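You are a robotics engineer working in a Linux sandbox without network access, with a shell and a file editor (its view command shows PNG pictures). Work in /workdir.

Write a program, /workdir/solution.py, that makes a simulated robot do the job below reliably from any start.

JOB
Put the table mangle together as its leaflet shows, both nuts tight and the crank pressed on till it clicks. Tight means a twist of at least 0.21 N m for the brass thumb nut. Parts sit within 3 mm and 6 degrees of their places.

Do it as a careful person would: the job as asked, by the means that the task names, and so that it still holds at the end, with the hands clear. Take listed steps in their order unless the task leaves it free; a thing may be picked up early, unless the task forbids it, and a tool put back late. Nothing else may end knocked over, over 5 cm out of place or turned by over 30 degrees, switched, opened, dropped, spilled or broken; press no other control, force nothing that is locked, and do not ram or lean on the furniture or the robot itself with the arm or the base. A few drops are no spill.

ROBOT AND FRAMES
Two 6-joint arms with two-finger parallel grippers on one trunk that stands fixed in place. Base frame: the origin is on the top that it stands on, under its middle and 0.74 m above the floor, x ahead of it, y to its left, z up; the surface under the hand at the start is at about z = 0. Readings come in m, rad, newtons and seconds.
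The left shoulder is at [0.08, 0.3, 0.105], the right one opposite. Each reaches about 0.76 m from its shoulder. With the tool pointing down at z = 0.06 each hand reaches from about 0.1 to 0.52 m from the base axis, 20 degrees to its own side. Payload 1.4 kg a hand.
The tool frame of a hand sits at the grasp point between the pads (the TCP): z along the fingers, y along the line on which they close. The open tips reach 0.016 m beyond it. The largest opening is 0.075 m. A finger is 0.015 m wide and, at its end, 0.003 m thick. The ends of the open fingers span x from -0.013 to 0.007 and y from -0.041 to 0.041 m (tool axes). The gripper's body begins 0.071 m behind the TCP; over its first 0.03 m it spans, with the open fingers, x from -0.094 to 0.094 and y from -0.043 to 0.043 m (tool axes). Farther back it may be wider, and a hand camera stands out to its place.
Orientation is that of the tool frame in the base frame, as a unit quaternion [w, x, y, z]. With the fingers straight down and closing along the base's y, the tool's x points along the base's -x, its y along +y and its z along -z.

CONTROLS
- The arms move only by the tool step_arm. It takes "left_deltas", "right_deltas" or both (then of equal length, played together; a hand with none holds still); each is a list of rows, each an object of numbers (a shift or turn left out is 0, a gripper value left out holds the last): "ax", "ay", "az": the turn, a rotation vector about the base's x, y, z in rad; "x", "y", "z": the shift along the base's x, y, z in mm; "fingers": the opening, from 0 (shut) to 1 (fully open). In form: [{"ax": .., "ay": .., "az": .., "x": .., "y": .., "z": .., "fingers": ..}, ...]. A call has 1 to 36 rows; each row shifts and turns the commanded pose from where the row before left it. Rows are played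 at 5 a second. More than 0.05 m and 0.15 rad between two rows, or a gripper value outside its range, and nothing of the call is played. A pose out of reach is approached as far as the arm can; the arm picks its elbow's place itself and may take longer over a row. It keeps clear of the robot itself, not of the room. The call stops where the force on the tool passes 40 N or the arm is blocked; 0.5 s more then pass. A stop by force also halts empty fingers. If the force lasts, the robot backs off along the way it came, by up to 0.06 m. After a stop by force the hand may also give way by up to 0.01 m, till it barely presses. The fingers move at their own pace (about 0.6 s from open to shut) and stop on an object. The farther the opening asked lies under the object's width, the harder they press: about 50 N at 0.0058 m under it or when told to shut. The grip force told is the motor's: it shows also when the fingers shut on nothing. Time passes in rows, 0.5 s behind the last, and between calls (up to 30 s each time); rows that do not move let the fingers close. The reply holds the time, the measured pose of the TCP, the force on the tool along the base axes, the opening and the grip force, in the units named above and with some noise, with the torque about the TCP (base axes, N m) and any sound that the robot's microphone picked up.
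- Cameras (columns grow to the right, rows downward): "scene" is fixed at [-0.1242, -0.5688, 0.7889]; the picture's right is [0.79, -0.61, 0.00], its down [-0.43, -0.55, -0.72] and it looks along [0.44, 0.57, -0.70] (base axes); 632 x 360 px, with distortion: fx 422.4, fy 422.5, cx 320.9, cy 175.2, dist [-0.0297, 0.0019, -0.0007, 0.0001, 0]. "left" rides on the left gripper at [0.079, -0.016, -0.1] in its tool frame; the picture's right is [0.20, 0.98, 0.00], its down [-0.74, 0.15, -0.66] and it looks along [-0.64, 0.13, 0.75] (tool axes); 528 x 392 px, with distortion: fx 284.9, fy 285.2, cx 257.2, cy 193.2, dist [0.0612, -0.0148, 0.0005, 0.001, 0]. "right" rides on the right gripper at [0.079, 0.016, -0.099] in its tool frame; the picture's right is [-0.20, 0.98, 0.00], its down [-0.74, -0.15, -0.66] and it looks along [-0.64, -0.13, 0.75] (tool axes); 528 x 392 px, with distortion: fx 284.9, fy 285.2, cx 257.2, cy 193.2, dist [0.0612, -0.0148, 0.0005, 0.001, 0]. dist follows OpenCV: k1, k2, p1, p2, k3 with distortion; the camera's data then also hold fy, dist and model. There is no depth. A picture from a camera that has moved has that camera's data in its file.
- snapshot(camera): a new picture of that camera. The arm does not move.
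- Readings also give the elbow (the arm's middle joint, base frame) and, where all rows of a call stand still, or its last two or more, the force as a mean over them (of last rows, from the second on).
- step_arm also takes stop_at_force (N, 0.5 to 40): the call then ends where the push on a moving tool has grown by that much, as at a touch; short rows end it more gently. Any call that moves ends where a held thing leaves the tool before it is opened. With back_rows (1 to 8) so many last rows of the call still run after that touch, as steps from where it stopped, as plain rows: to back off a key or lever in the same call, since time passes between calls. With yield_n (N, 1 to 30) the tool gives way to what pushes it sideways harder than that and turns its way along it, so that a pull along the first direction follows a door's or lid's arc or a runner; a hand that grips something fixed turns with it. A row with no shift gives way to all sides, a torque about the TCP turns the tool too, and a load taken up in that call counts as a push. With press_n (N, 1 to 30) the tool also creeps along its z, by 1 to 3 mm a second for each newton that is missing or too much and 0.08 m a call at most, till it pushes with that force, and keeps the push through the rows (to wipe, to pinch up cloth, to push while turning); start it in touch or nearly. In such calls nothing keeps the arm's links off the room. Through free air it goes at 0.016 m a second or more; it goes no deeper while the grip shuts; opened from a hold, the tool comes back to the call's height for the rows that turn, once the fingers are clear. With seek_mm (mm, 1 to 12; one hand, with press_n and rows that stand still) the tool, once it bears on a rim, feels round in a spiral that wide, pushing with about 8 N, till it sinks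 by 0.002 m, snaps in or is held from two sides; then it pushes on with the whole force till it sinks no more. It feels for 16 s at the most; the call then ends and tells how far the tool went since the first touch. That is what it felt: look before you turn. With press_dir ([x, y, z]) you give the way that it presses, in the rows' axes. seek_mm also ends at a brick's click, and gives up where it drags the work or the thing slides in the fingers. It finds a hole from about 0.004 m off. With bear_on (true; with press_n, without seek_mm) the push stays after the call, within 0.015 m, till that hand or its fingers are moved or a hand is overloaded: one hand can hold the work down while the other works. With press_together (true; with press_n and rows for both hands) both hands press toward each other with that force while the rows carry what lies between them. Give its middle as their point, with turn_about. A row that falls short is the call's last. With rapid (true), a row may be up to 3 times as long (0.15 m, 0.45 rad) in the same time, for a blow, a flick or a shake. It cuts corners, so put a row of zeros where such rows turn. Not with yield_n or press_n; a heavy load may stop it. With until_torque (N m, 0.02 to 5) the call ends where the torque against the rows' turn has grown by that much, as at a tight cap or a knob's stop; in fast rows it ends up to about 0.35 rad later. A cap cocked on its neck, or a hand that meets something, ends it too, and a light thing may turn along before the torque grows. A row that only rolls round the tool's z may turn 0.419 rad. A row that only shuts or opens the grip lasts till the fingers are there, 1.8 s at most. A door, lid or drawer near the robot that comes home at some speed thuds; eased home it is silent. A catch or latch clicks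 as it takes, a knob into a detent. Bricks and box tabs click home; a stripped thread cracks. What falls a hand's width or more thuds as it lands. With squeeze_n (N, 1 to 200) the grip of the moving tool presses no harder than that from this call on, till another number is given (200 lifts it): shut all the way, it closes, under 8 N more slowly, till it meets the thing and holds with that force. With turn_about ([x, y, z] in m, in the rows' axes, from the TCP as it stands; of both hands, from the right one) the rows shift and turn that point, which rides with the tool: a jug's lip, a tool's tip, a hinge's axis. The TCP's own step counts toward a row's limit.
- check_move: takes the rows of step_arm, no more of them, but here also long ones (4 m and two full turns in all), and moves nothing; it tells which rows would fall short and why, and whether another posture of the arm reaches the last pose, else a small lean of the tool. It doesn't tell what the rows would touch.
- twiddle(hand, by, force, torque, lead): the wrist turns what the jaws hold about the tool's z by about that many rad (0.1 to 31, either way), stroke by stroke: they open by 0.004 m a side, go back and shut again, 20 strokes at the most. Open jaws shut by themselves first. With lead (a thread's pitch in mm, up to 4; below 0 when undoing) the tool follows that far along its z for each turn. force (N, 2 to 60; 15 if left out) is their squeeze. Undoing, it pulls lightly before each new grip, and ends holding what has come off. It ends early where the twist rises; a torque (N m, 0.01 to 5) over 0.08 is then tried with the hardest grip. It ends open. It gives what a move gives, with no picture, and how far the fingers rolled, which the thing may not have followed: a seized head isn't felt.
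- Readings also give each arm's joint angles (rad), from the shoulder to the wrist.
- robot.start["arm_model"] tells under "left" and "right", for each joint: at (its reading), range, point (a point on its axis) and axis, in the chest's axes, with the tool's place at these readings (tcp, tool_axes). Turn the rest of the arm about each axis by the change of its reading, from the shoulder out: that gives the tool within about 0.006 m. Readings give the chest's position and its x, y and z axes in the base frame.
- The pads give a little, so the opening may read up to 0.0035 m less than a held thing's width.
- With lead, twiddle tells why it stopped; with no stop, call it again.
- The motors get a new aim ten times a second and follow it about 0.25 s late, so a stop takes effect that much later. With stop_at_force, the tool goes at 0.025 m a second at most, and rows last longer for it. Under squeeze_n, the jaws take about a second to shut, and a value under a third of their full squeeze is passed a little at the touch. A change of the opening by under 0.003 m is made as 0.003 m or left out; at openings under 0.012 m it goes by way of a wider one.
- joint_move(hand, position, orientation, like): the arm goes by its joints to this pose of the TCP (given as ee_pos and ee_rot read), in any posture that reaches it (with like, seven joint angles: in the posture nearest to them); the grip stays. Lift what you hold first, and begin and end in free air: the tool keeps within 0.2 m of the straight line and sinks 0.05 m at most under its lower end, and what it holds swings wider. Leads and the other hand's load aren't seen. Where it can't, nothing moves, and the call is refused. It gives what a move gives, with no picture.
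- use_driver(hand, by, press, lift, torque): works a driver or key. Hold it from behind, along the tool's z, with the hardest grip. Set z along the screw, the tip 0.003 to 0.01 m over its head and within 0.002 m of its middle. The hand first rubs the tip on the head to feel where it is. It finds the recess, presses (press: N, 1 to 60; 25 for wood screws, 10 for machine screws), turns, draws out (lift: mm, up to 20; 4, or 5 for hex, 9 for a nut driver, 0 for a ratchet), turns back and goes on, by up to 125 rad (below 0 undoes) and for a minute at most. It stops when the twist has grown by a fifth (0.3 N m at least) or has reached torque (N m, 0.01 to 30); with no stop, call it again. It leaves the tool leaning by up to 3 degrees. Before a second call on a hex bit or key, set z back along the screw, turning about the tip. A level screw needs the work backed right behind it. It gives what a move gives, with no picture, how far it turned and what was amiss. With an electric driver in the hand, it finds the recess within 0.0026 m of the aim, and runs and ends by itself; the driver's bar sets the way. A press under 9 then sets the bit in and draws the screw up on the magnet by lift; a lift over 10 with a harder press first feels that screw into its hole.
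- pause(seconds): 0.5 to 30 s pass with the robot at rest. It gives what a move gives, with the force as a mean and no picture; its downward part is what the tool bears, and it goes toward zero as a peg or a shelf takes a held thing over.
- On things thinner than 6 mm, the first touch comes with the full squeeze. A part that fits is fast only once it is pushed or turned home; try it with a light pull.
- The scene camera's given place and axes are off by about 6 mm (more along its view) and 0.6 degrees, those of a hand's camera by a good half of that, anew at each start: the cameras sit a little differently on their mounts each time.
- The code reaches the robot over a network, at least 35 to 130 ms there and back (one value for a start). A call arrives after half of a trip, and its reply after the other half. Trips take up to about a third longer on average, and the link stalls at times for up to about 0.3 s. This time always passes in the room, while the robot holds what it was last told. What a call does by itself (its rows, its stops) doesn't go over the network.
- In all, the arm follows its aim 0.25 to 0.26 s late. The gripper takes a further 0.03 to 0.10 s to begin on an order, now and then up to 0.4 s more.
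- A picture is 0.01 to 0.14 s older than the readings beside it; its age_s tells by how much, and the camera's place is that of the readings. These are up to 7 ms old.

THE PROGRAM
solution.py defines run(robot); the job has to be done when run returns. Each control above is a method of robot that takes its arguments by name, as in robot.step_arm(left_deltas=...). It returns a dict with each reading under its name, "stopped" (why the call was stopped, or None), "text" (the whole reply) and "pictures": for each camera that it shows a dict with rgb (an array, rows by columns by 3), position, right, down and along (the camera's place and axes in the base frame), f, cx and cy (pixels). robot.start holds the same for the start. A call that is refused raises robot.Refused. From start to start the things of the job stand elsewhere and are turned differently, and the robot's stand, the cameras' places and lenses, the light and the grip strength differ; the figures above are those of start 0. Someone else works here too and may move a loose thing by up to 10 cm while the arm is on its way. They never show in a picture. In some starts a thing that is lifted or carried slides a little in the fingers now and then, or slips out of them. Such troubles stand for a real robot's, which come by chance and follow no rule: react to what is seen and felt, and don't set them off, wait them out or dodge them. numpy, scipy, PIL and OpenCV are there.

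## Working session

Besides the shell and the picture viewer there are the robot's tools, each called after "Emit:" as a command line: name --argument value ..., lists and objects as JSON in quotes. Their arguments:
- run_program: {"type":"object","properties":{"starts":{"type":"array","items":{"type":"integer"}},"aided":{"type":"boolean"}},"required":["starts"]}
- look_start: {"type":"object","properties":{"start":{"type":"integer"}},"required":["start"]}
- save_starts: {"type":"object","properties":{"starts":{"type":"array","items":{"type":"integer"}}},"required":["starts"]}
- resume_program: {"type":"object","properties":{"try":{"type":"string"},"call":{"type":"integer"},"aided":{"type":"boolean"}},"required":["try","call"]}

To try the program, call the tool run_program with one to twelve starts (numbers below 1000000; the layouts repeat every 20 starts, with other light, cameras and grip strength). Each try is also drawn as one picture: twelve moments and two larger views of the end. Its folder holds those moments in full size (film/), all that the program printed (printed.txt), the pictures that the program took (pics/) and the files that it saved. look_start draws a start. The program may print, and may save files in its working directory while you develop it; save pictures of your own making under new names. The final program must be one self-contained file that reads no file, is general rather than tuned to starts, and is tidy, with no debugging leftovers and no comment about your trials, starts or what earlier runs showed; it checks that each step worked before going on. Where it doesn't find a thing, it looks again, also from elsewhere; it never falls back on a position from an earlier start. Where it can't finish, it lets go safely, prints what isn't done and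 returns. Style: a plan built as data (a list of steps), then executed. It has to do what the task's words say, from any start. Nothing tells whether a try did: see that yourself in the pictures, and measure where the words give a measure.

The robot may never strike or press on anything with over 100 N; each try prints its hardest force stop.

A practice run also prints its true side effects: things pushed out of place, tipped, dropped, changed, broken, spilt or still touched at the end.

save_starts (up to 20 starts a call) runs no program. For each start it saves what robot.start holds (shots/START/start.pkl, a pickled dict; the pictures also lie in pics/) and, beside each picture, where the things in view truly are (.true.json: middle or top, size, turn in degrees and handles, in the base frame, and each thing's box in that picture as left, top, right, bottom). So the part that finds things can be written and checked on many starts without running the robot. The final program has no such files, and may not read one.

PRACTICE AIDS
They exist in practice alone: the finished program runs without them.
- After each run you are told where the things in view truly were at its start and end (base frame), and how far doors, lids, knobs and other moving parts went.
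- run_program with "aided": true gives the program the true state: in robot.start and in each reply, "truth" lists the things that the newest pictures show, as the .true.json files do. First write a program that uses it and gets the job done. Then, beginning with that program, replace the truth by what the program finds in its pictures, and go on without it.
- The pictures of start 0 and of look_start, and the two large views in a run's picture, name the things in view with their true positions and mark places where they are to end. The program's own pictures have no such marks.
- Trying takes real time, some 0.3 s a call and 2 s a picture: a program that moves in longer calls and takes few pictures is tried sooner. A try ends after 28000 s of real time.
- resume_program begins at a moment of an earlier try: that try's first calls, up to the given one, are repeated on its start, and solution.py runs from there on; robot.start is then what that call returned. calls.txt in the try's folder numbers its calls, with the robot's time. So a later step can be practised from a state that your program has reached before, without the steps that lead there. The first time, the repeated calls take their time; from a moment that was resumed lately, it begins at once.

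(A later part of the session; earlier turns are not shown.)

```bash
cd /workdir && cat src/75_finding.py
```

```text
# ----------------------------------------------------------------------------
# Finding parts
# ----------------------------------------------------------------------------

UNKNOWN = 0.3
LEVELS = (PILLAR_TOP + 10, SHELF_TOP + 8, BASE_TOP, REST_TOP)
LOOKALIKES = {BEARINGS: NUTS, NUTS: BEARINGS, WOOD_ROLLERS: BOARDS, BOARDS: WOOD_ROLLERS}
CONVINCING, LESS_CLEAR = 0.9, {FRAMES: 0.7, RUBBER_ROLLERS: 0.72, CRANKS: 0.75}
Sighting = namedtuple("Sighting", "worth kind pose")
Picture = namedtuple("Picture", "shot camera others")


def best_first(choices):
    return sorted(choices, key=lambda choice: -choice.worth)


def leaflet_zone(frame):
    """The space behind and to the left of the frame where the leaflet leans on its stand."""
    outline = ((85, 0), (175, 300), (400, 0), (400, 300))
    return Hull([(frame[0, 3] + x, frame[1, 3] + y, z) for x, z in outline for y in (200, 750)], "")


def within_reach(points):
    spans = [np.linalg.norm(points[..., :2] - arm_base(hand)[:2, 3], axis=-1) for hand in SIDE]
    nearest = np.minimum(*spans)
    return (nearest > 55) & (nearest < 620) & (points[..., 0] > -45) & (points[..., 0] < 620)


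@lru_cache(maxsize=None)
def probes(kind, rest):
    """Points on a lying part that show its colour, and points in the air just round it."""
    solid, pose, generator = kind.solid, kind.rests[rest], np.random.default_rng(0)
    coloured = [piece.distance(solid.surface) for piece in solid.pieces
                if piece.colour not in ("steel", "hole", "handle")]
    inside = generator.choice(solid.surface[np.min(coloured, 0) < 0.1], 90)
    gap = np.clip(0.12 * kind.size, 5, 14)
    cloud = generator.uniform(solid.corners.min(0) - 2 * gap, solid.corners.max(0) + 2 * gap, (20000, 3))
    halo = cloud[(np.abs(solid.distance(cloud) - gap) < 0.3 * gap) & (apply(pose, cloud)[:, 2] > 0)]
    return apply(pose, inside), apply(pose, generator.choice(halo, 130))


def match_colour(picture, evidence, kind, rest, seeds):
    """The pose near some seeds in which a lying part best fills a patch of colour; also how full and how clearly."""
    generator, (inside, halo) = np.random.default_rng(0), probes(kind, rest)
    x, y, z = np.vstack([inside, halo]).T
    scatter = np.array([0.12 * kind.size, 0.12 * kind.size, 0, 0.3])
    places = np.c_[generator.choice(seeds, 600), generator.uniform(-math.pi, math.pi, 600)]
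    places += scatter * generator.normal(size=places.shape)
    for _ in range(6):
        cos, sin = np.cos(places[:, 3:]), np.sin(places[:, 3:])
        points = places[:, None, :3] + np.stack([cos * x - sin * y, sin * x + cos * y, 0 * cos + z], -1)
        values = sample(evidence, picture.shot.project(apply(inverse(picture.camera), points)))
        full = values[:, :len(inside)].mean(1)
        contrast = full - values[:, len(inside):].mean(1)
        order = np.argsort(-contrast - 0.3 * full)[:12]
        best, scatter = places[order], 0.6 * scatter
        places = np.vstack([best, np.repeat(best, 15, 0) + scatter * generator.normal(size=(180, 4))])
    return shift(*best[0, :3]) @ turn(Z, best[0, 3]) @ kind.rests[rest], full[order[0]], contrast[order[0]]


def match_edges(picture, kind, rest, point):
    """The two unlike poses round a point in which a lying part's edges best go with the picture's grain."""
    shot, back, matches = picture.shot, inverse(picture.camera), []
    steps = np.arange(-20, 20, 1.2 * np.linalg.norm(apply(back, point)) / shot.focal[0])
    moves = np.stack(np.meshgrid(steps, steps, [0]), -1).reshape(-1, 3)
    for angle in kind.headings(kind.rests[rest], 10):
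        pose = shift(*point) @ turn(Z, angle) @ kind.rests[rest]
        edges = visible_edges(shot, kind.solid, back @ pose, most=60)
        if len(edges.points) > FEW_EDGES:
            x, y = edges.normals.T
            moved = apply(back @ pose, edges.points) + (moves @ back[:3, :3].T)[:, None]
            grain = sample(shot.grain, shot.project(moved))
            scores = (grain * np.c_[x * x - y * y, 2 * x * y]).sum(2).mean(1)
            matches.append((scores.max(), shift(*moves[scores.argmax()]) @ pose))
    poses = [pose for score, pose in sorted(matches, key=lambda match: -match[0]) if score > 0.17]
    return poses[:1] + [pose for pose in poses if apart(pose, kind.nearest(poses[0], pose))[1] > 25 * DEG][:1]


def slant(kind):
    """The covariance, round a level pose, of a part that may lean on something."""
    return Part(kind).wobble(np.r_[3, 3, 3, 1.2 / np.sqrt(kind.solid.spans)])


def credit(picture, kind, pose, fit):
    """The share of a part's edges that a fit has found, lessened where little of the part shows."""
    seen = apply(inverse(picture.camera) @ pose, kind.load)
    shown = (picture.shot.shows(seen) & unblocked(picture.others, seen)).mean()
    share = fit.weakest + 0.05 if kind.size < 50 else fit.support
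    return share * min(1.0, fit.count / (25 + kind.size / 3), shown / (0.8 if kind.size < 250 else 0.6))


def try_level(picture, kind, pose):
    """Fit a lying part to the edges near a guess; returns the share of its edges found and the better pose."""
    (shot, camera, others), middle = picture, shift(*apply(pose, kind.middle))
    tilt, rise = (2.5, 7) if kind is FRAMES else (0.7, min(2.5, kind.size / 60))
    sigma = sigmas((2 + kind.size / 40, 2 + kind.size / 40, rise), (tilt, tilt, 2 + 200 / kind.size))

    def moved(values):
        return middle @ motion(values) @ inverse(middle) @ pose

    fit = fit_edges(shot, lambda v: [(kind.solid, inverse(camera) @ moved(v))], np.diag(sigma ** 2), others)
    ray = middle[:3, 3] + fit.values[:3] - camera[:3, 3]
    better = moved(np.r_[fit.values[:3] - ray * fit.values[2] / min(ray[2], -60), 0, 0, fit.values[5]])
    return credit(picture, kind, better, fit), better


def try_leaning(picture, kind, pose):
    """The same for a part that may lean on something."""
    fit = best_fit(picture.shot, kind.solid, inverse(picture.camera) @ pose, slant(kind), picture.others, 0.65)
    better = pose @ motion(fit.values)
    return credit(picture, kind, better, fit), better


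def try_both_ways(attempt, picture, kind, pose):
    """The same for a part that may also lie the other way round; in doubt it faces as it is to be fitted."""
    support, better = attempt(picture, kind, pose)
    pivot = shift(*(kind.solid.pieces[0].corners.mean(0) if kind in ROLLERS else kind.middle))
    twin = better @ pivot @ turn(pose[2, :3], math.pi) @ inverse(pivot)
    if apart(kind.nearest(twin, better), better)[1] < 0.3:
        return support, better
    bias = 1.0 if kind is WOOD_ROLLERS else 0.02
    both = [attempt(picture, kind, each) for each in (better, twin)]
    return max(both, key=lambda tried: tried[0] + bias * tried[1][1, 1])


def try_all_round(pictures, kind, pose):
    """The same for several pictures, which correct the pose one after the other."""
    noise = Part(kind).wobble(sigmas(1.2, 0.6))
    doubt, credits = 0.2 * slant(kind) + 3 * noise, []
    for picture in pictures * 2:
        seen = inverse(picture.camera) @ pose
        fit = fit_edges(picture.shot, lambda v: [(kind.solid, seen @ motion(v))], doubt + noise, picture.others)
        pose, doubt = pose @ motion(fit.values), np.linalg.inv(np.linalg.inv(doubt + noise) + 0.1 * fit.information)
        credits.append(credit(picture, kind, pose, fit))
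    return np.mean(credits[len(pictures):]), pose


def try_notch(picture, pose, leeway):
    """The same for a bearing with some leeway; the share of the notch's own edges found is added."""
    shot, camera, others = picture
    fit = best_fit(shot, BEARING, inverse(camera) @ pose, Part(BEARINGS).wobble(leeway), others, 0.7)
    better = pose @ motion(fit.values)
    edges = visible_edges(shot, BEARING, inverse(camera) @ better, others)
    if len(edges.points) < FEW_EDGES:
        return 0.0, pose
    places, worth = pick_peaks(*edge_profiles(shot, edges, 5), np.zeros(len(edges.points)), 0.9)
    hits = (worth * (np.abs(places) < 1.1))[np.hypot(edges.points[:, 0], edges.points[:, 2] - 24) < 7]
    return credit(picture, BEARINGS, better, fit) + hits.sum() / (len(hits) + 3), better


def rate_notches(picture, poses):
    """How well a picture goes with each of a bearing's poses, once they are all moved to where it shows."""
    rough = [try_notch(picture, pose, sigmas(6, 3)) for pose in poses]
    best = np.argmax([worth for worth, _ in rough])
    move = rough[best][1] @ inverse(poses[best])
    return [try_notch(picture, move @ pose, sigmas(1.5, 2))[0] for pose in poses]


def from_above(ways):
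    return np.minimum(ways[:, 2], 0.8)


class Finder(Station):
    """Looks the table over for parts whose places are not known."""

    def __init__(self, robot, kinds):
        super().__init__(robot, kinds)
        self.ground = Ground(Shot(robot.start["pictures"]["scene"], 1.0))
        self.rest = Body("roller rest", REST, np.eye(4))
        self.finds, self.mirages, self.unseen = {}, [], np.ones(Ground.cells.shape[:2])
        self.leads = {part.kind: 0 * self.unseen for part in (self.frame, *self.parts)}

    def lead(self, kind, point, scatter, weight):
        """Note a reason to look for a kind of part round a point."""
        self.leads[kind] = np.maximum(self.leads.get(kind, 0), weight * nearness(point, scatter))

    def miss(self, part):
        """A part is not where it was thought to be, though probably not far from there."""
        self.things = [thing for thing in self.things if thing is not part]
        self.unseen = np.maximum(self.unseen, nearness(part.middle, 90).clip(0.1))
        self.lead(part.kind, part.middle, 70, 6)
        part.in_the_open, part.upset = False, True

    def evidence(self, shot, colour, known):
        """How much each pixel speaks for a new thing of a colour, given the colours of the known things in view."""
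        masked = (known != "") & ~np.isin(known, list({"green", "wood"} - {colour}))
        masked = cv2.resize(masked.astype(np.uint8), shot.size, interpolation=cv2.INTER_NEAREST)
        masked = cv2.dilate(masked, np.ones((7, 7)))
        return np.where((masked > 0) | (shot.margin < 3), np.float32(UNKNOWN), shot.mask(colour))

    def floor_under(self, kind, eye, ray):
        """The height of what a part that shows along a ray would lie on."""
        for level in LEVELS if kind.size < 100 else ():
            point = eye + ray * (level + kind.size / 3 - eye[2]) / ray[2]
            below = np.array([*point[:2], level - 0.3])
            if level < eye[2] and any(thing.distance(below) < 0 for thing in self.things):
                return level
        if kind in ROLLERS and self.rest not in self.things:
            return CRADLE_Z - 22
        return 0.0 if kind is FRAMES else 2.0

    def patches(self, picture, evidence, kind, near):
        """For each patch of colour that suits a kind of part in size: where its pixels would lie on the table."""
        solid = cv2.morphologyEx((evidence > 0.5).astype(np.uint8), cv2.MORPH_OPEN, np.ones((3, 3)))
        count, labels = cv2.connectedComponents(cv2.dilate(solid, np.ones((3, 3))))
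        (shot, camera, _), extents = picture, np.sort(kind.solid.extents)
        eye, height = camera[:3, 3], 22 if kind is BLOCKS else min(extents[0] / 2, 22)
        for label in range(1, count):
            pixels = np.argwhere((labels == label) & (solid > 0))[:, ::-1]
            rays = shot.rays(pixels[::len(pixels) // 200 + 1]) @ camera[:3, :3].T
            rays = rays[rays[:, 2] < -0.3]
            if not len(rays):
                continue
            floor = self.floor_under(kind, eye, rays.mean(0))
            seeds = eye + rays * (floor + height - eye[2]) / rays[:, 2:]
            seeds[:, 2] = floor
            seeds = seeds[near(seeds) & (self.zones[0].distance(seeds + 20 * Z) > -10)]
            distance = np.linalg.norm(seeds.mean(0) - eye) if len(seeds) else np.inf
            share = len(pixels) * (distance / shot.focal[0]) ** 2 / (extents[1] * extents[2])
            if distance < 800 and kind.colour in ("metal", "red") and 0.2 < share < 3:
                self.lead(kind, seeds.mean(0), 35, 12)
            if distance < (520 if kind.size < 100 else 800) and 0.08 < share < 8:
                yield seeds

    def guesses(self, picture, evidence, kind, seeds, upset):
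        """Poses in which a kind of part would explain a patch, each with a bonus; only an upset part lies anyhow."""
        rests = range(len(kind.rests) if upset else 2 if kind is CRANKS else 1)
        if kind is BLOCKS:
            for rest in rests:
                yield from [(pose, 0.24 if rest else 0.36) for pose in match_edges(picture, kind, rest, seeds.mean(0))]
            return
        matches = [match_colour(picture, evidence, kind, rest, seeds) for rest in rests]
        for rest, (pose, full, contrast) in enumerate(matches):
            self.matched(kind, rest, pose, full, contrast)
            if full > 0.5 and contrast > max(0.15, 0.7 * max(match[2] for match in matches)):
                point = (pose @ inverse(kind.rests[rest]))[:3, 3]
                for guess in [pose, *(match_edges(picture, kind, rest, point) if kind is BEARINGS else ())]:
                    yield guess, 0.5 * contrast + 0.06 * (rest == 0)

    def guesses_on_rest(self, picture, kind, near):
        """Poses in which a wooden part may lie on the roller rest, against which its colour does not show."""
        for x, y in product((-20, 20), (-40, 0, 40)) if self.rest in self.things else ():
            point = apply(self.rest.placed(), (x, y, CRADLE_Z - 22 if kind in ROLLERS else REST_TOP))
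            yield from [(pose, 0.2) for pose in match_edges(picture, kind, 0, point)] if near(point) else ()

    def cradles(self):
        """The poses that a roller can have on the rest."""
        return [self.rest.placed() @ shift(side * CRADLE_X, 0, CRADLE_Z) for side in BOTH if self.rest in self.things]

    def clashes(self, kind, pose):
        """Would a part in this pose lie within the table or a known thing?"""
        points = apply(pose, kind.load)
        depths = [thing.distance(points) for thing in self.things if thing is not self.rest]
        return any((depth < 0).mean() > 0.2 for depth in (points[:, 2] + 3, *depths))

    def refuted(self, kind, pose):
        """Has a closer look failed to show such a part here?"""
        middle = apply(pose, kind.middle)
        return any(other is kind and np.linalg.norm(middle - point) < 15 for other, point in self.mirages)

    def picture(self, arm, shot, without=None):
        return Picture(shot, arm.camera.placed(), self.in_sight(arm, without))

    def candidates(self, picture, kind, near, expected=(), upset=False):
        """The poses that a picture allows for a kind of part, rated."""
        shot, _, others = picture
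        grid = np.stack(np.meshgrid(np.arange(2, shot.size[0], 4), np.arange(2, shot.size[1], 4)), -1)
        known = cast_all(others, shot.rays(grid.reshape(-1, 2)))[1].reshape(grid.shape[:2])
        evidence = self.evidence(shot, kind.colour, known)
        guesses = [guess for seeds in self.patches(picture, evidence, kind, near)
                   for guess in self.guesses(picture, evidence, kind, seeds, upset)]
        guesses += [(pose, 0.42) for pose in self.cradles() if kind in ROLLERS and near(pose[:3, 3])]
        guesses += self.guesses_on_rest(picture, kind, near) if upset and kind.colour == "wood" else ()
        for pose, bonus in guesses + [(pose, 0.43 if kind.size < 100 else 0.49) for pose in expected]:
            for attempt in (try_level, try_leaning) if not self.clashes(kind, pose) else ():
                support, better = try_both_ways(attempt, picture, kind, pose)
                self.tried(kind, better, support, bonus)
                if support > FRAME_FIT:
                    yield Sighting(support + bonus + 0.08 * upset - 0.15 * self.refuted(kind, better), kind, better)
                if not upset or bonus < 0.15 or (kind is BLOCKS and support < 0.3):
                    break

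    def sightings(self, picture, parts, near=within_reach, expected=()):
        """The poses in which a picture shows some parts, best first; a part that looks alike may win instead."""
        kinds, found = [part.kind for part in parts], []
        for kind in dict.fromkeys([*kinds, *(LOOKALIKES.get(kind, kind) for kind in kinds)]):
            upset = any(part.upset for part in parts if part.kind is kind)
            for sighting in self.candidates(picture, kind, near, expected if kind in kinds else (), upset):
                if sighting.worth > LESS_CLEAR.get(kind, CONVINCING):
                    found.append(sighting)
                elif sighting.worth > 0.72 and not self.refuted(kind, sighting.pose):
                    self.lead(kind, apply(sighting.pose, kind.middle), 35, 12)
        chosen = []
        for sighting in best_first(found):
            points = apply(sighting.pose, sighting.kind.load)
            gaps = [other.kind.solid.distance(apply(inverse(other.pose), points)) for other in chosen]
            if all(gap.min() > -1.5 and (gap < 0.7).mean() < 0.3 for gap in gaps):
                chosen.append(sighting)
        return [sighting for sighting in chosen if sighting.kind in kinds]

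    def agreed_poses(self, pictures, part, near):
        """The pose of an upset part that several pictures agree on best, if there is one."""
        kind, tried = part.kind, []
        for picture in pictures:
            found = best_first(self.candidates(picture, kind, near, [part.placed()], True))
            tried += [try_all_round(pictures, kind, sighting.pose) for sighting in found[:5]]
        for support, pose in tried: self.tried(kind, pose, support, -1)
        tried.sort(key=lambda each: -each[0])
        return [pose for support, pose in tried if support > FRAME_FIT and not self.clashes(kind, pose)][:1]

    def find_rest(self, arm, shot):
        """Make out the rest under the rubber roller, with the wooden one beside it."""
        for roller in [thing.placed() for thing in self.things if thing.solid is RUBBER_ROLLER]:
            guesses = [shift(*roller[:2, 3]) @ turn(Z, heading(roller) + angle) @ shift(-CRADLE_X)
                       for angle in (0, math.pi)]
            support, pose = max((try_level(self.picture(arm, shot), LADEN_RESTS, guess) for guess in guesses),
                                key=lambda tried: tried[0])
            self.tried(LADEN_RESTS, pose, support, 0)
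            if support > REST_FIT:
                self.rest.local = pose
                self.things.append(self.rest)

    def adopt(self, arm, shot, part, pose):
        """Take a sighting for a part, if measuring it bears that out."""
        sigma = sigmas((15, 15, 0.05), (0.02, 0.02, 4)) if part is self.frame else sigmas((3, 3, 2.2), (0.4, 0.4, 3))
        self.suppose(part, None, pose, sigma)
        self.belief.widen(part, 0.02 * part.upset * slant(part.kind))
        if self.measure(arm, shot, part):
            self.things.append(part)
            self.finds[part] = part.middle
            self.belief.widen(part, 0.04 * part.straying())

    def chances(self, parts):
        """Where some missing parts may yet be: on what is not bare table, by leads and near parts of their size."""
        if self.frame in parts:
            return self.unseen * nearness(400 * X, 170)
        weights = np.where(self.ground.bare, 0.12, 1.0) * nearness(self.frame.middle, 380)
        for thing in self.things:
            weights[thing.distance(Ground.cells) < 25] *= 0.2
        for small in {part.kind.size < 100 for part in parts}:
            company = [nearness(point, 120) for part, point in self.finds.items() if (part.kind.size < 100) == small]
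            weights += 1.5 * np.max([0 * weights, *company], 0) * np.where(self.ground.bare, 0.3, 1.0)
        return self.unseen * (weights + sum(self.leads[kind] for kind in {part.kind for part in parts}))

    def scan(self, weights, reach):
        """Take a camera to where it sees the most of the weighted cells, and note them as seen; returns its arm."""
        cells = Ground.cells.reshape(-1, 3) + 10 * Z
        points = DICE.choice(cells, 300, p=weights.ravel() / weights.sum())
        spans = cdist(points, points)
        heavy = (spans < 0.25 * reach).sum(1).argmax()
        arm = self.nearer_arm(points[heavy] + DICE.normal(0, 130, 3))
        targets = [points[heavy], *DICE.choice(points[spans[heavy] < 0.4 * reach], 4)]
        joints = np.vstack([viewpoints(arm, target, (0.6 * reach, 0.8 * reach)) for target in targets])

        def quality(rays):
            distance = np.linalg.norm(rays, axis=-1)
            return np.clip((rays[..., 2] / distance - 0.4) / 0.3, 0, 1) / (1 + (distance / reach) ** 6)

        def worth(_, eyes, shown):
            return 12 * (shown * quality(eyes[:, None] - points)).mean(1)

        self.park(self.other(arm))
        self.take_view(arm, DICE.permutation(joints)[:1500], points, worth, self.things)
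        camera = arm.camera.placed()
        seen = apply(inverse(camera), cells)
        shown = unhidden(arm.name, seen) & unblocked(self.in_sight(arm), seen)
        spared = np.where(np.linalg.norm(cells - points[heavy], axis=1) < 0.25 * reach, 0.8, 1.0)
        self.unseen *= (spared * (1 - 0.8 * shown * quality(camera[:3, 3] - cells))).reshape(weights.shape)
        return arm

    def nearer_arm(self, point):
        return self.arms["left" if point[1] > 0 else "right"]

    def search(self, parts, views, reach=420.0):
        """Look from one place after another till the parts are found; tells whether all of them were."""
        for _ in range(views):
            weights = self.chances([part for part in parts if part not in self.things])
            arm = self.scan(weights * within_reach(Ground.cells) * (self.zones[0].distance(Ground.cells) > 0), reach)
            shot = self.snapshot(arm)
            if self.frame in self.things:
                self.measure(arm, shot, self.frame)
            for first in (True, False):
                missing = [part for part in parts if part not in self.things and (part.kind is RUBBER_ROLLERS) == first]
                for sighting in self.sightings(self.picture(arm, shot), missing) if missing else ():
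                    takers = [part for part in missing if part.kind is sighting.kind and part not in self.things]
                    if takers:
                        self.adopt(arm, shot, takers[0], sighting.pose)
                if first and self.rest not in self.things:
                    self.find_rest(arm, shot)
            if all(part in self.things for part in parts):
                return True
        return False

    def fold_arms(self):
        """Raise the hands up and back from wherever they are; find how the cameras sit and where the laundry lies."""
        for arm in self.arms.values():
            if arm.placed()[2, 3] < STUD_TOP + 60:
                lifts = arm.joints + np.array([(0, -0.2, -0.1, 0, 0, 0), (0, -0.45, -0.1, -0.1, 0, 0)])
                self.play(arm, joint_path(arm, arm.joints, [*lifts, PARKED[arm.name]]))
            self.calibrate_camera(arm)
        replies = (self.robot.start, self.robot.snapshot(camera="scene"))
        self.soft_zones = [laundry_zone([Shot(reply["pictures"]["scene"], 1.0) for reply in replies])]

    def find_frame(self):
        """Look for the frame from high above the near part of the table."""
        self.zones = [box((500, 900), (-900, 900), (0, 400), ""), box((220, 900), (-900, 900), (60, STUD_TOP + 20), "")]
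        if not self.search([self.frame], 14, reach=600):
            raise Trouble("the frame is not to be seen")
        if math.cos(heading(self.frame.local)) < 0:
            self.suppose(self.frame, None, self.frame.local @ turn(Z, math.pi), sigmas((10, 10, 0.05), (0.02, 0.02, 2)))
        self.zones, self.finds, self.unseen = [leaflet_zone(self.frame.local)], {}, np.ones_like(self.unseen)

    def survey(self):
        self.search(self.parts, 16)

    def close_look(self, part, taken, aspect=from_above):
        """A picture of a part from close by, in a posture unlike those taken before; also the arm that took it."""
        nearer = self.nearer_arm(part.middle)
        for arm in (nearer, self.other(nearer)):
            self.park(self.other(arm))
            if self.view(arm, part, taken[arm.name], aspect=aspect):
                break
        taken[arm.name].append(arm.joints)
        shot = self.snapshot(arm)
        self.measure(arm, shot, self.frame)
        return self.picture(arm, shot, part), arm

    def find_notch(self, part):
        """Make sure from its broad side which way a bearing's notch points; there is no taking it out of its slot."""
        pose, pivot, taken = part.placed(), shift(z=12), {hand: [] for hand in SIDE}
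        turned = [pose @ pivot @ turn(Y, quarter * math.pi / 2) @ inverse(pivot) for quarter in range(4)]
        turned = [shift(z=bottom(BEARINGS, pose) - bottom(BEARINGS, each)) @ each for each in turned]

        def broadside(ways):
            return 2 * np.minimum(np.abs(ways @ pose[:3, 1]), 0.8) + np.minimum(ways[:, 2], 0.4)

        pictures, scores = [], np.zeros(4)
        for count in range(1, 5):
            pictures.append(self.close_look(part, taken, broadside)[0])
            scores += rate_notches(pictures[-1], turned)
            self.scored(pictures[-1], pose, scores)
            second, best = np.argsort(scores)[-2:]
            if count > 1 and scores[best] > max(0.9 * count, scores[second] + 0.4):
                if best:
                    self.suppose(part, None, try_all_round(pictures, BEARINGS, turned[best])[1], sigmas(2.5, 3))
                return
        raise Trouble("the bearing's notch is not to be made out")

    def locate(self, part):
        """Make sure from close by where and how a loose part lies, and search for it if it is gone."""
        taken = {hand: [] for hand in SIDE}

        def near(points):
            return np.linalg.norm(points - middle, axis=-1) < (30 + part.kind.size / 2 if part.upset else 150)

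        for _ in range(5):
            sought = part not in self.things
            if sought and not self.search([part], 14 if part.upset else 8):
                part.upset = True
                break
            middle = part.middle
            pictures, arms = zip(*[self.close_look(part, taken) for _ in range(3 if part.upset else 1)])
            self.things.remove(part)
            if part.upset:
                poses = self.agreed_poses(pictures, part, near)
            else:
                poses = [sighting.pose for sighting in self.sightings(pictures[0], [part], near, [part.placed()])]
            if poses:
                self.adopt(arms[-1], pictures[-1].shot, part, poses[0])
            if part not in self.things:
                self.mirages.append((part.kind, middle))
                self.finds.pop(part, None)
                if not sought:
                    self.miss(part)
            elif np.linalg.norm(part.middle - middle) < 20:
                return
            else:
                part.in_the_open = False
        del self.mirages[:-4]
        raise Trouble(f"the {part.name} is not to be found")
```

```bash
cd /workdir && cat src/80_handling.py
```

```text
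# ----------------------------------------------------------------------------
# Handling parts
# ----------------------------------------------------------------------------

SLIDING = sigmas((1.5, 0.1, 1.5), (0.2, 2.5, 0.2))
RETREAT = shift(z=-45)
NUDGE = 45.0
# A feed board with one end on the roller rest's lugs leaves room for a hand that comes in low.
RAMP, RAMP_Y = shift(z=22.7) @ turn(X, -9.6 * DEG), 40.3
Errand = namedtuple("Errand", "part seat hand index")
PECKS = [(0, 0), (0, 0), (1, 0), (-1, 0), (0, 1), (0, -1), (1, 1), (-1, -1), (1, -1), (-1, 1)]


def seated_doubt(seat):
    return sigmas(0.7 + 2.8 * np.abs(seat.out), (2, 2 + 6 * abs(seat.out[1]), 2))


def sits(part, seat):
    """Is a part as near to its seat as the eye can tell? It cannot be too deep, and a crank may swing."""
    home = part.kind.nearest(seat.pose, part.local)
    off = apply(part.local, part.kind.middle) - apply(home, part.kind.middle)
    if part.kind is CRANKS:
        return (part.local - home)[:3, 3] @ seat.out < 9 and part.local[1, 1] > math.cos(12 * DEG)
    worst = max(off @ seat.out, np.linalg.norm(np.cross(off, seat.out)))
    return worst < 3.2 and apart(part.local, home)[1] < 6.5 * DEG


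class Fitter(Finder):
    """Picks parts up, passes them on and puts them into their seats."""

    def __init__(self, robot, kinds):
        super().__init__(robot, kinds)
        self.errand, self.uneven = None, []

    def pick(self, part, hold):
        arm, grasp, kind = hold.arm, hold.grasp, part.kind
        self.park(self.other(arm))
        self.travel(arm, hold.joints[-1], hold.gap)

        def tool(height):
            return raised(arm, kind.nearest(part.placed(), hold.pose) @ grasp.tool, height)

        arm.escape = arm.placed()
        for height in (22, 3, 0):
            seen = self.look(arm, part)
            distance, angle = apart(tool(0), hold.pose @ grasp.tool)
            if (not seen and height > 0) or distance > 10 or angle > 15 * DEG:
                raise Trouble(f"the {part.name} is not where it was")
            self.straight(arm, tool(height))
        if self.settle(arm, tool(0), 0.7) > 3:
            raise Trouble(f"the fingers do not get round the {part.name}")
        part.in_the_open = False
        part.local = kind.nearest(part.placed(), hold.pose)
        self.grip(arm, part, grasp)
        self.shift_weight(arm, kind.weight)
        self.straight(arm, raised(arm, arm.placed(), LIFT), 5)
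        arm.escape = None
        self.check_load(arm)

    def grip(self, arm, part, grasp):
        """Shut the fingers on a part, which turns and moves into the middle between the pads."""
        self.set_fingers(arm, 0, squeeze_n=part.kind.squeeze)
        if not -4.5 < arm.gap - grasp.width < 2.5:
            self.set_fingers(arm, max(arm.gap + 6, grasp.width + OPENING))
            raise Trouble(f"the fingers did not close on the {part.name} as they should")
        off = as_motion(relative(arm, part) @ grasp.tool) * (1, 0, 1, 0, 1, 0)
        self.suppose(part, arm, motion(off) @ inverse(grasp.tool), sigmas((1.5, 0.25, 1.5), (0.6, 3, 0.6)))
        arm.load, arm.grasp, part.upset = part, grasp, False

    def shift_weight(self, arm, weight):
        """Take a load's weight on or off, without moving the tool."""
        point, change = apply(arm.load.local, arm.load.kind.middle), weight - arm.weight
        arm.bear(weight, point)
        if abs(change) > 1:
            leads = np.outer(np.linspace(-0.75, 0, 4), arm.lead(arm.joints, change * Z, point))
            self.play(arm, [arm.joints] * 4, free=False, leads=leads)

    def check_load(self, arm):
        if arm.gap < arm.grasp.width - 5:
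            raise Dropped(f"the {arm.load.name} has slipped out")
        self.belief.widen(arm.load, arm.load.wobble(SLIDING))
        self.look(arm, arm.load)

    def release(self, arm, parent, pose, sigma, opening=7):
        self.shift_weight(arm, 0)
        part, arm.load = arm.load, None
        self.set_fingers(arm, arm.gap + opening)
        self.suppose(part, parent, pose, sigma)

    def seating(self, hold, seat, distance):
        """The tool's pose that has the held part at a distance from its seat, leaning no more than it must."""
        arm, frame = hold.arm, self.frame.placed()
        chosen, most, onward = seat.attitudes[hold.attitude]
        grip = inverse(frame @ chosen) @ hold.pose
        grip = arm.load.kind.nearest(np.eye(4), grip) @ inverse(arm.load.local)
        ahead = frame @ shift(*distance * seat.out)
        for pose, cost, _ in seat.attitudes:
            if cost < most and not len(onward):
                joints = arm.solve(ahead @ pose @ grip)
                if arm.room(joints) > 0.025 and self.space(arm).clearance(joints, arm.gap) > 1.5:
                    return ahead @ pose @ grip
        return ahead @ chosen @ grip

    def work_in(self, arm, tool, out):
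        """Push the tool toward a pose, circling once if it sticks; tells how far it is still short of it."""
        u, v = across(out)
        self.straight(arm, tool, 2, free=False)
        self.note('work', arm, tool)
        if (arm.placed() - tool)[:3, 3] @ out > 3:
            angles = np.linspace(0, 4 * math.pi, 17)[1:]
            steps = [3.5 * math.sin(angle / 4) * (math.cos(angle) * u + math.sin(angle) * v) for angle in angles]
            self.play(arm, arm.solve(np.array([shift(*step) @ tool for step in steps])), free=False)
            self.note('work', arm, tool)
        return (arm.placed() - tool)[:3, 3] @ out

    def enter(self, hold, seat):
        """Bring the held part into its seat; returns the arms that have it in sight."""
        arm, part, axes = hold.arm, hold.arm.load, self.frame.placed()[:3, :3]
        out = axes @ seat.out
        self.make_room(arm)
        self.travel(arm, arm.solve(self.seating(hold, seat, seat.hover)))
        arm.escape = arm.placed()
        self.check_load(arm)
        high = min(seat.entry + 12, seat.hover)
        self.straight(arm, self.seating(hold, seat, high))
        self.look(arm, part)
        tools = [self.seating(hold, seat, distance) for distance in spread(seat.release, seat.hover, 35)]
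        onward = [shift(*axes @ step) @ tools[0] for step in seat.attitudes[hold.attitude].onward]
        coming = arm.solve(np.array([*tools, *onward, *(tool @ RETREAT for tool in onward[-1:])]))
        coming = coming[np.isfinite(coming).all(1)]
        watchers = [arm, self.other(arm)] if self.view(self.other(arm), part, coming=coming) else [arm]
        bumps = 0
        for aside in PECKS:
            if arm.room(arm.solve(self.seating(hold, seat, seat.entry))) < 0.01:
                raise Trouble(f"the {part.name} has turned too far in the fingers")
            for distance in (high, seat.entry + 5):
                self.straight(arm, self.seating(hold, seat, distance))
                for watcher in watchers:
                    self.look(watcher, part)
            offset = shift(*seat.play * np.dot(aside, across(out)))
            above = offset @ self.seating(hold, seat, seat.entry + 3)
            self.straight(arm, above)
            self.settle(arm, above, 0.7, 3, out)
            self.note('above', arm, above)
            if (arm.placed() - above)[:3, 3] @ out > 6:
                bumps += 1
                if bumps > 1:
                    break
                self.belief.widen(part, part.straying())
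                continue
            for distance in spread(seat.entry - 6, min(seat.release, seat.entry - 6), 12):
                short = self.work_in(arm, offset @ self.seating(hold, seat, distance), out)
                if short > 3:
                    break
            if distance + short < seat.enough + 1:
                return watchers
            self.belief.widen(part, part.wobble(SLIDING))
        raise Trouble(f"the {part.name} does not go in")

    def let_down(self, arm, seat):
        """Lower a crank that is on its shaft by the handle, which turns between the pads, till it hangs."""
        frame, start = self.frame.placed(), arm.placed()
        angle = as_motion(inverse(seat.pose) @ relative(self.frame, arm.load))[4]
        arc = np.array([apply(frame @ seat.pose @ turn(Y, step), HANDLE) for step in spread(angle, 0, 4 * DEG)])
        tools = np.array([shift(*step) @ start for step in arc - arc[0] + 2 * frame[:3, 1]])
        self.set_fingers(arm, 0, squeeze_n=6)
        self.play(arm, arm.solve(tools), free=False)
        self.note('down', arm, tools[-1])

    def insert(self, hold, seat):
        """Put the held part into its seat and let go; tells whether it was then seen."""
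        arm, part = hold.arm, hold.arm.load
        self.clicks = 0
        watchers = self.enter(hold, seat)
        for watcher in watchers:
            self.look(watcher, part)
        self.save_rel('in', part)
        if len(seat.attitudes[hold.attitude].onward):
            self.let_down(arm, seat)
            away = arm.placed() @ RETREAT
        else:
            away = self.seating(hold, seat, max(seat.hover, seat.release + 30))
            away = away if arm.room(arm.solve(away)) > 0.02 else self.seating(hold, seat, seat.hover)
        self.release(arm, self.frame, part.kind.nearest(seat.pose, relative(self.frame, part)), seated_doubt(seat))
        part.seat = seat
        self.straight(arm, away)
        arm.escape = None
        return any([self.look(watcher, part) for watcher in watchers])

    def confirm(self, part, seen):
        """Make sure by eye that a part sits in its seat; one that does not counts as loose again."""
        seat, taken, amiss = part.seat, {hand: [] for hand in SIDE}, []
        nearer = self.nearer_arm(apply(self.frame.placed(), seat.pose[:3, 3]) - 0.5 * self.frame.local[:3, 3])
        for arm in (None, nearer, self.other(nearer), nearer, self.other(nearer)):
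            if arm is not None:
                self.suppose(part, self.frame, part.kind.nearest(seat.pose, part.local), seated_doubt(seat))
                self.park(self.other(arm))
                seen = self.inspect(arm, part, taken[arm.name])
                taken[arm.name].append(arm.joints)
            self.save_rel('seat %s' % seen, part)
            if seen and sits(part, seat):
                self.suppose(part, self.frame, part.kind.nearest(seat.pose, part.local), sigmas(0.7, 1))
                return
            if seen:
                amiss.append(part.placed())
            if len(amiss) == 3:
                break
        part.seat, part.upset = None, True
        self.suppose(part, None, amiss[-1] if amiss else part.placed(), sigmas(2, 3))
        if not amiss:
            self.miss(part)
        raise Trouble(f"the {part.name} does not sit in its place")

    def put_down(self, arm, hold):
        part, leaning = arm.load, hold.pose @ hold.grasp.tool @ arm.load.local
        pose = shift(z=bottom(part.kind, hold.pose) - bottom(part.kind, leaning)) @ leaning

        def tool(height):
            return raised(arm, pose @ inverse(part.local), height)

        self.make_room(arm)
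        self.travel(arm, arm.solve(tool(LIFT)))
        arm.escape = arm.placed()
        self.check_load(arm)
        self.straight(arm, tool(10))
        self.settle(arm, tool(8), 0.8, 3)
        self.straight(arm, tool(-2), 2, free=False)
        short = (arm.placed() - tool(0))[2, 3]
        if short > 5.5 + self.attempt:
            self.uneven.append(apply(hold.pose, part.kind.middle)[:2])
            raise Trouble(f"there is something under the {part.name}")
        self.release(arm, None, hold.pose, sigmas((1.5, 1.5, 0.4), (0.2, 0.2, 2)), 12)
        self.straight(arm, raised(arm, arm.placed(), LIFT))
        arm.escape, part.in_the_open, part.upset = None, True, short > 5.5 or apart(pose, hold.pose)[1] > 4 * DEG
        self.look(arm, part)

    def holder(self, part):
        """The number of the arm that holds a part and that of the grasp most like the present one, or None."""
        for hand, arm in enumerate(self.arms.values()):
            if arm.load is part:
                gaps = np.array([apart(tool, inverse(part.local)) for tool in part.kind.tools])
                return hand, int((gaps @ (1, 40)).argmin())
        return None

    def picks(self, part):
        """For each arm, its holds on a lying part. If need be the fingers open less, and wedge two rollers apart."""
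        wary = 0 if part.in_the_open else 2.5
        grasps = dict(enumerate(grasp._replace(cost=grasp.cost + wary * grasp.swivels) for grasp in part.kind.grasps))
        rollers = [other for other in self.parts if other.kind in ROLLERS and not other.seat and other in self.things]
        for opening, yielding in [(OPENING, [part]), (NARROW, [part])] + [(NARROW, rollers)] * (part in rollers):
            spaces = [self.space(arm, yielding, parked=True) for arm in self.arms.values()]
            for space in spaces:
                space.zones += [ROLLER_CORE.moved(other.placed()) for other in yielding if other is not part]
            found = [lifting_holds(space, part.kind, grasps, part.placed(), 0, opening) for space in spaces]
            if any(found) or not part.upset:
                break
        return found

    def plan_moves(self, part, seat):
        """The first pair of holds on a part's cheapest way to its seat, and whether that pair gets it there."""
        kind, count, held = part.kind, len(part.kind.grasps), self.holder(part)
        spaces = [self.space(arm, (part,), parked=True) for arm in self.arms.values()]
        grasps = [dict(enumerate(kind.grasps)) for _ in spaces]
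        picks = [{}, {}] if held else self.picks(part)
        if held:
            picks[held[0]][held[1]] = Hold(0.0, part.parent)
            grasps[held[0]][held[1]] = part.parent.grasp._replace(tool=inverse(part.local))
        places = [seating_holds(space, kind, each, self.frame.placed(), seat) for space, each in zip(spaces, grasps)]
        first, last = (np.concatenate([hold_costs(kind, found) for found in ends]) + part.setbacks.ravel()
                       for ends in (picks, places))
        leans = np.kron(np.eye(2), kind.leans - UNFIT) + UNFIT
        cost, chain, stops = cheapest_chain(first, [], last, leans)
        if cost > (UNFIT - 1 if kind in ROLLERS else 1.5):
            poses, between = self.resting_places(part, spaces[0])
            checked = {}
            while True:
                cost, chain, stops = cheapest_chain(first, between, last, leans)
                open_ends = {(stops[k // 2], link // count) for k, link in enumerate(chain[1:])} - set(checked)
                if not open_ends:
                    break
                for stop, hand in open_ends:
                    row = between[stop, hand * count:(hand + 1) * count]
                    likely = {index: grasps[hand][index] for index in np.flatnonzero(row < UNFIT)}
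                    checked[stop, hand] = lifting_holds(spaces[hand], kind, likely, poses[stop])
                    row[:] = np.maximum(row, hold_costs(kind, checked[stop, hand]))
        if cost >= UNFIT:
            self.errand = Errand(part, seat, *held) if held else None
            raise Hemmed(f"no way to bring the {part.name} to its place")
        hand, index = divmod(chain[0], count)
        self.planned(cost, chain, stops, count, stops and poses, picks[hand][index], places[chain[-1] // count][chain[-1] % count])
        self.errand = Errand(part, seat, hand, index)
        place = checked[stops[0], hand][chain[1] % count] if stops else places[hand][index]
        return picks[hand][index], place, not stops

    def resting_places(self, part, space):
        """Poses in which a part can be put down to be taken anew, and the rough cost of each grasp there."""
        kind, poses, costs = part.kind, [], []
        for rest, spots in self.roller_places(kind) if kind in ROLLERS else self.flat_places(part, space):
            spots = spots[cdist(spots[:, :2, 3], [(np.inf, np.inf), *self.uneven]).min(1) > 30]
            poses += list(spots @ rest)
            detours = np.linalg.norm(spots[:, :3, 3] - part.middle, axis=1, keepdims=True) / 3000
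            costs.append(detours + np.hstack([rough_costs(arm, kind, rest, spots) for arm in self.arms.values()]))
        return poses, np.vstack(costs)

    def roller_places(self, kind):
        free = [pose @ shift(z=-22) for pose in self.cradles() if not self.clashes(kind, pose)]
        yield kind.rests[0], np.reshape(free, (-1, 4, 4))

    def flat_places(self, part, space):
        """For each way that a part can lie: level poses on the table, the roller rest or the frame with room for it."""
        kind, frame, rest = part.kind, self.frame.placed(), self.rest.placed()
        points = [point for point in self.ground.spots() if np.linalg.norm(point - frame[:3, 3]) < 520]
        points += [apply(frame, BASE_TOP * Z)]
        points += [apply(rest, (0, y, REST_TOP)) for y in (-60, 0, 60) if self.rest in self.things]
        upright = part.parent is None and kind.rests[0][2, :3] @ part.placed()[2, :3] > 0.9
        for lie in kind.rests[:1 if upright else 3]:
            spots = np.array([shift(*point) @ turn(Z, angle) for point in points for angle in kind.headings(lie, 22.5)])
            load = apply(spots @ lie, kind.load)
            free = space.tree.query(load + 22 * Z, distance_upper_bound=30)[0].min(1) > 18
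            if kind.size > 50:
                free &= (self.ground.flat_at(load) | (spots[:, 2, 3:] > 1)).all(1)
            yield lie, spots[free]
        if kind is BOARDS and self.rest in self.things:
            spots = np.array([rest @ turn(Z, end) @ shift(side * CRADLE_X, -RAMP_Y)
                              for end in (0, math.pi) for side in BOTH])
            yield from [(RAMP @ turn(Z, angle), spots) for angle in (0, math.pi)]

    def open_ways(self, part):
        """The level ways along which a lying part can be pushed, those that lead to the most room first."""
        kind, pose, ways = part.kind, part.placed(), []
        spaces = [self.space(arm, (part,), parked=True) for arm in self.arms.values()]
        some = dict(enumerate(kind.grasps[::5 if kind.order > 2 else 2]))
        for angle in np.arange(0, 360, 20) * DEG:
            way = turn(Z, angle)[:3, 0]
            swept = np.vstack([apply(pose, kind.load) + 5 * Z + distance * way for distance in spread(12, NUDGE, 10)])
            if all(thing.distance(swept).min() > 0 for thing in self.things if thing is not part):
                end = shift(*NUDGE * way) @ pose
                choice = sum(len(lifting_holds(space, kind, some, end)) for space in spaces)
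                room = spaces[0].tree.query(apply(end, kind.middle) + 30 * Z, distance_upper_bound=80)[0]
                ways.append((math.log(1 + choice) + min(room, 80) / 40 + DICE.uniform(0, 0.5), way))
        return [way for _, way in sorted(ways, key=lambda each: -each[0])]

    def plan_nudge(self, part):
        """An arm, the pose of its tool behind a part and the shift that pushes the part into the open."""
        points, floor = apply(part.placed(), part.kind.load), bottom(part.kind, part.placed())
        for way, arm in product(self.open_ways(part), self.arms.values()):
            offsets = (points - part.middle) * (1, 1, 0)
            behind = 13 - (offsets @ way)[np.linalg.norm(np.cross(offsets, way), axis=1) < 12].min(initial=0)
            tools, push = pokes(np.r_[(part.middle - behind * way)[:2], floor + 6], -Z), (NUDGE + 8) * way
            middles, ends = shift(*push / 2) @ tools, shift(*push) @ tools
            joints = arm.solve(np.array([raised(arm, tools, LIFT), tools, middles, ends, raised(arm, ends, LIFT)]))
            costs = strain(joints[1], arm.room(joints).min(0), tools) + 0.5 * (tools[:, :3, 0] @ way) ** 2
            rows = np.flatnonzero(costs < UNFIT)
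            for without, stages in (((), joints[:2]), ((part,), joints[2:])):
                space = self.space(arm, without, parked=True)
                for stage in stages:
                    rows = rows[space.clearance(stage[rows], 0, floor=floor) > 1.5] if len(rows) else rows
            if len(rows):
                return arm, tools[rows[costs[rows].argmin()]], push
        raise Trouble(f"the {part.name} can neither be taken nor pushed")

    def nudge(self, part):
        """Push a part that no hand can take to where there is more room round it."""
        arm, tool, push = self.plan_nudge(part)
        self.park(self.other(arm))
        self.travel(arm, arm.solve(raised(arm, tool, LIFT)), 0)
        arm.escape, expected = arm.placed(), part.middle
        self.look(arm, part)
        tool = shift(*part.middle - expected) @ tool
        self.straight(arm, tool, 5)
        self.settle(arm, tool, 1, 2)
        self.suppose(part, None, shift(*NUDGE * unit(push)) @ part.placed(), sigmas(8, 10))
        self.straight(arm, shift(*push) @ tool, 4, free=False)
        self.straight(arm, raised(arm, shift(*0.9 * push) @ tool, LIFT), free=False)
        arm.escape = None

    def bring(self, part, seat):
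        """Get a part into a hand that can put it into its seat; returns the hold there."""
        for move in range(14):
            if self.holder(part) is None and (move == 0 or part.upset):
                self.locate(part)
                if part.kind is BEARINGS and part.upset:
                    self.find_notch(part)
            try:
                pick, place, final = self.plan_moves(part, seat)
            except Hemmed:
                if part.upset and part.parent is None:
                    self.nudge(part)
                part.upset = True
                raise
            if pick.arm.load is None:
                self.pick(part, pick)
            elif final:
                return place
            else:
                self.put_down(pick.arm, place)
                self.errand = None
        raise Trouble("too many moves")

    def fit(self, kind, seat):
        """Put a part of a kind into a seat."""
        def fitness(part):
            span = np.linalg.norm(part.middle - apply(self.frame.placed(), seat.pose[:3, 3]))
            return part.seat is not seat, self.holder(part) is None, part.tries // 2, part not in self.things, span

        part = min((part for part in self.parts if part.kind is kind and part.seat in (None, seat)), key=fitness)
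        part.tries += 1
        self.confirm(part, part.seat is None and self.insert(self.bring(part, seat), seat))
        self.errand = None

    def recover(self, dropped):
        """After a trouble: take stock of what the hands hold, and back them out into free air."""
        for arm in self.arms.values():
            part = arm.load
            if part is not None and (dropped or arm.gap < arm.grasp.width - 5):
                arm.load = None
                arm.bear(0.0, np.zeros(3))
                self.lose(part)
                self.set_fingers(arm, arm.grasp.width + 6)
            if arm.escape is not None:
                escape, arm.escape = arm.escape, None
                if arm.load is None and arm.gap > 3:
                    self.set_fingers(arm, arm.gap + 5)
                self.straight(arm, escape, free=False)
            self.unwedge(arm)
        if self.errand is not None:
            part, _, hand, index = self.errand
            gaps = np.array([apart(tool, part.kind.tools[index]) for tool in part.kind.tools])
            part.setbacks[hand] += 0.35 * np.exp(-gaps @ (0.1, 5))
            part.upset |= part.parent is None
            if self.holder(part) and part.setbacks[hand, index] > 0.6:
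                self.set_aside(part.parent)

    def unwedge(self, arm):
        """Raise a hand that has no room to move off in."""
        space, above = self.space(arm), raised(arm, arm.placed(), 25)
        if space.clearance(arm.joints, arm.gap, arm.burden) < 2 and arm.room(arm.solve(above)) > 0.02:
            before, after = space.clearance(np.array([arm.joints, arm.solve(above)]), arm.gap)
            if after >= min(before, 5):
                self.straight(arm, above, 4, free=False)

    def lose(self, part):
        """A part has fallen: into its seat if it was right over it, else to somewhere below."""
        pose, seat = relative(self.frame, part), self.errand.seat
        if np.linalg.norm(np.cross((pose - seat.pose)[:3, 3], seat.out)) < 8:
            self.suppose(part, self.frame, part.kind.nearest(seat.pose, pose), seated_doubt(seat))
            part.seat = seat
        else:
            self.suppose(part, None, part.placed(), sigmas(20, 20))
            self.miss(part)

    def set_aside(self, arm):
        """Put down what a hand holds wherever there is room, if need be from just above."""
        part, (hand, index) = arm.load, self.holder(arm.load)
        space, grasps = self.space(arm), {index: arm.grasp._replace(tool=inverse(part.local))}
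        poses, costs = self.resting_places(part, space)
        stops = np.argsort(costs[:, hand * len(part.kind.grasps) + index], kind="stable")
        for height, stop in product((0, 8, 20), [*stops[:25], *DICE.permutation(stops)[:60]]):
            for hold in lifting_holds(space, part.kind, grasps, poses[stop], height).values():
                self.put_down(arm, hold)
                part.upset = True
                return
        raise Trouble(f"no room to put the {part.name} down")

    def withdraw(self):
        """Empty the hands and take them away from the work."""
        for arm in self.arms.values():
            if arm.load is not None:
                self.set_aside(arm)
        for arm in self.arms.values():
            self.make_room(arm)
        for arm in self.arms.values():
            self.park(arm)
```

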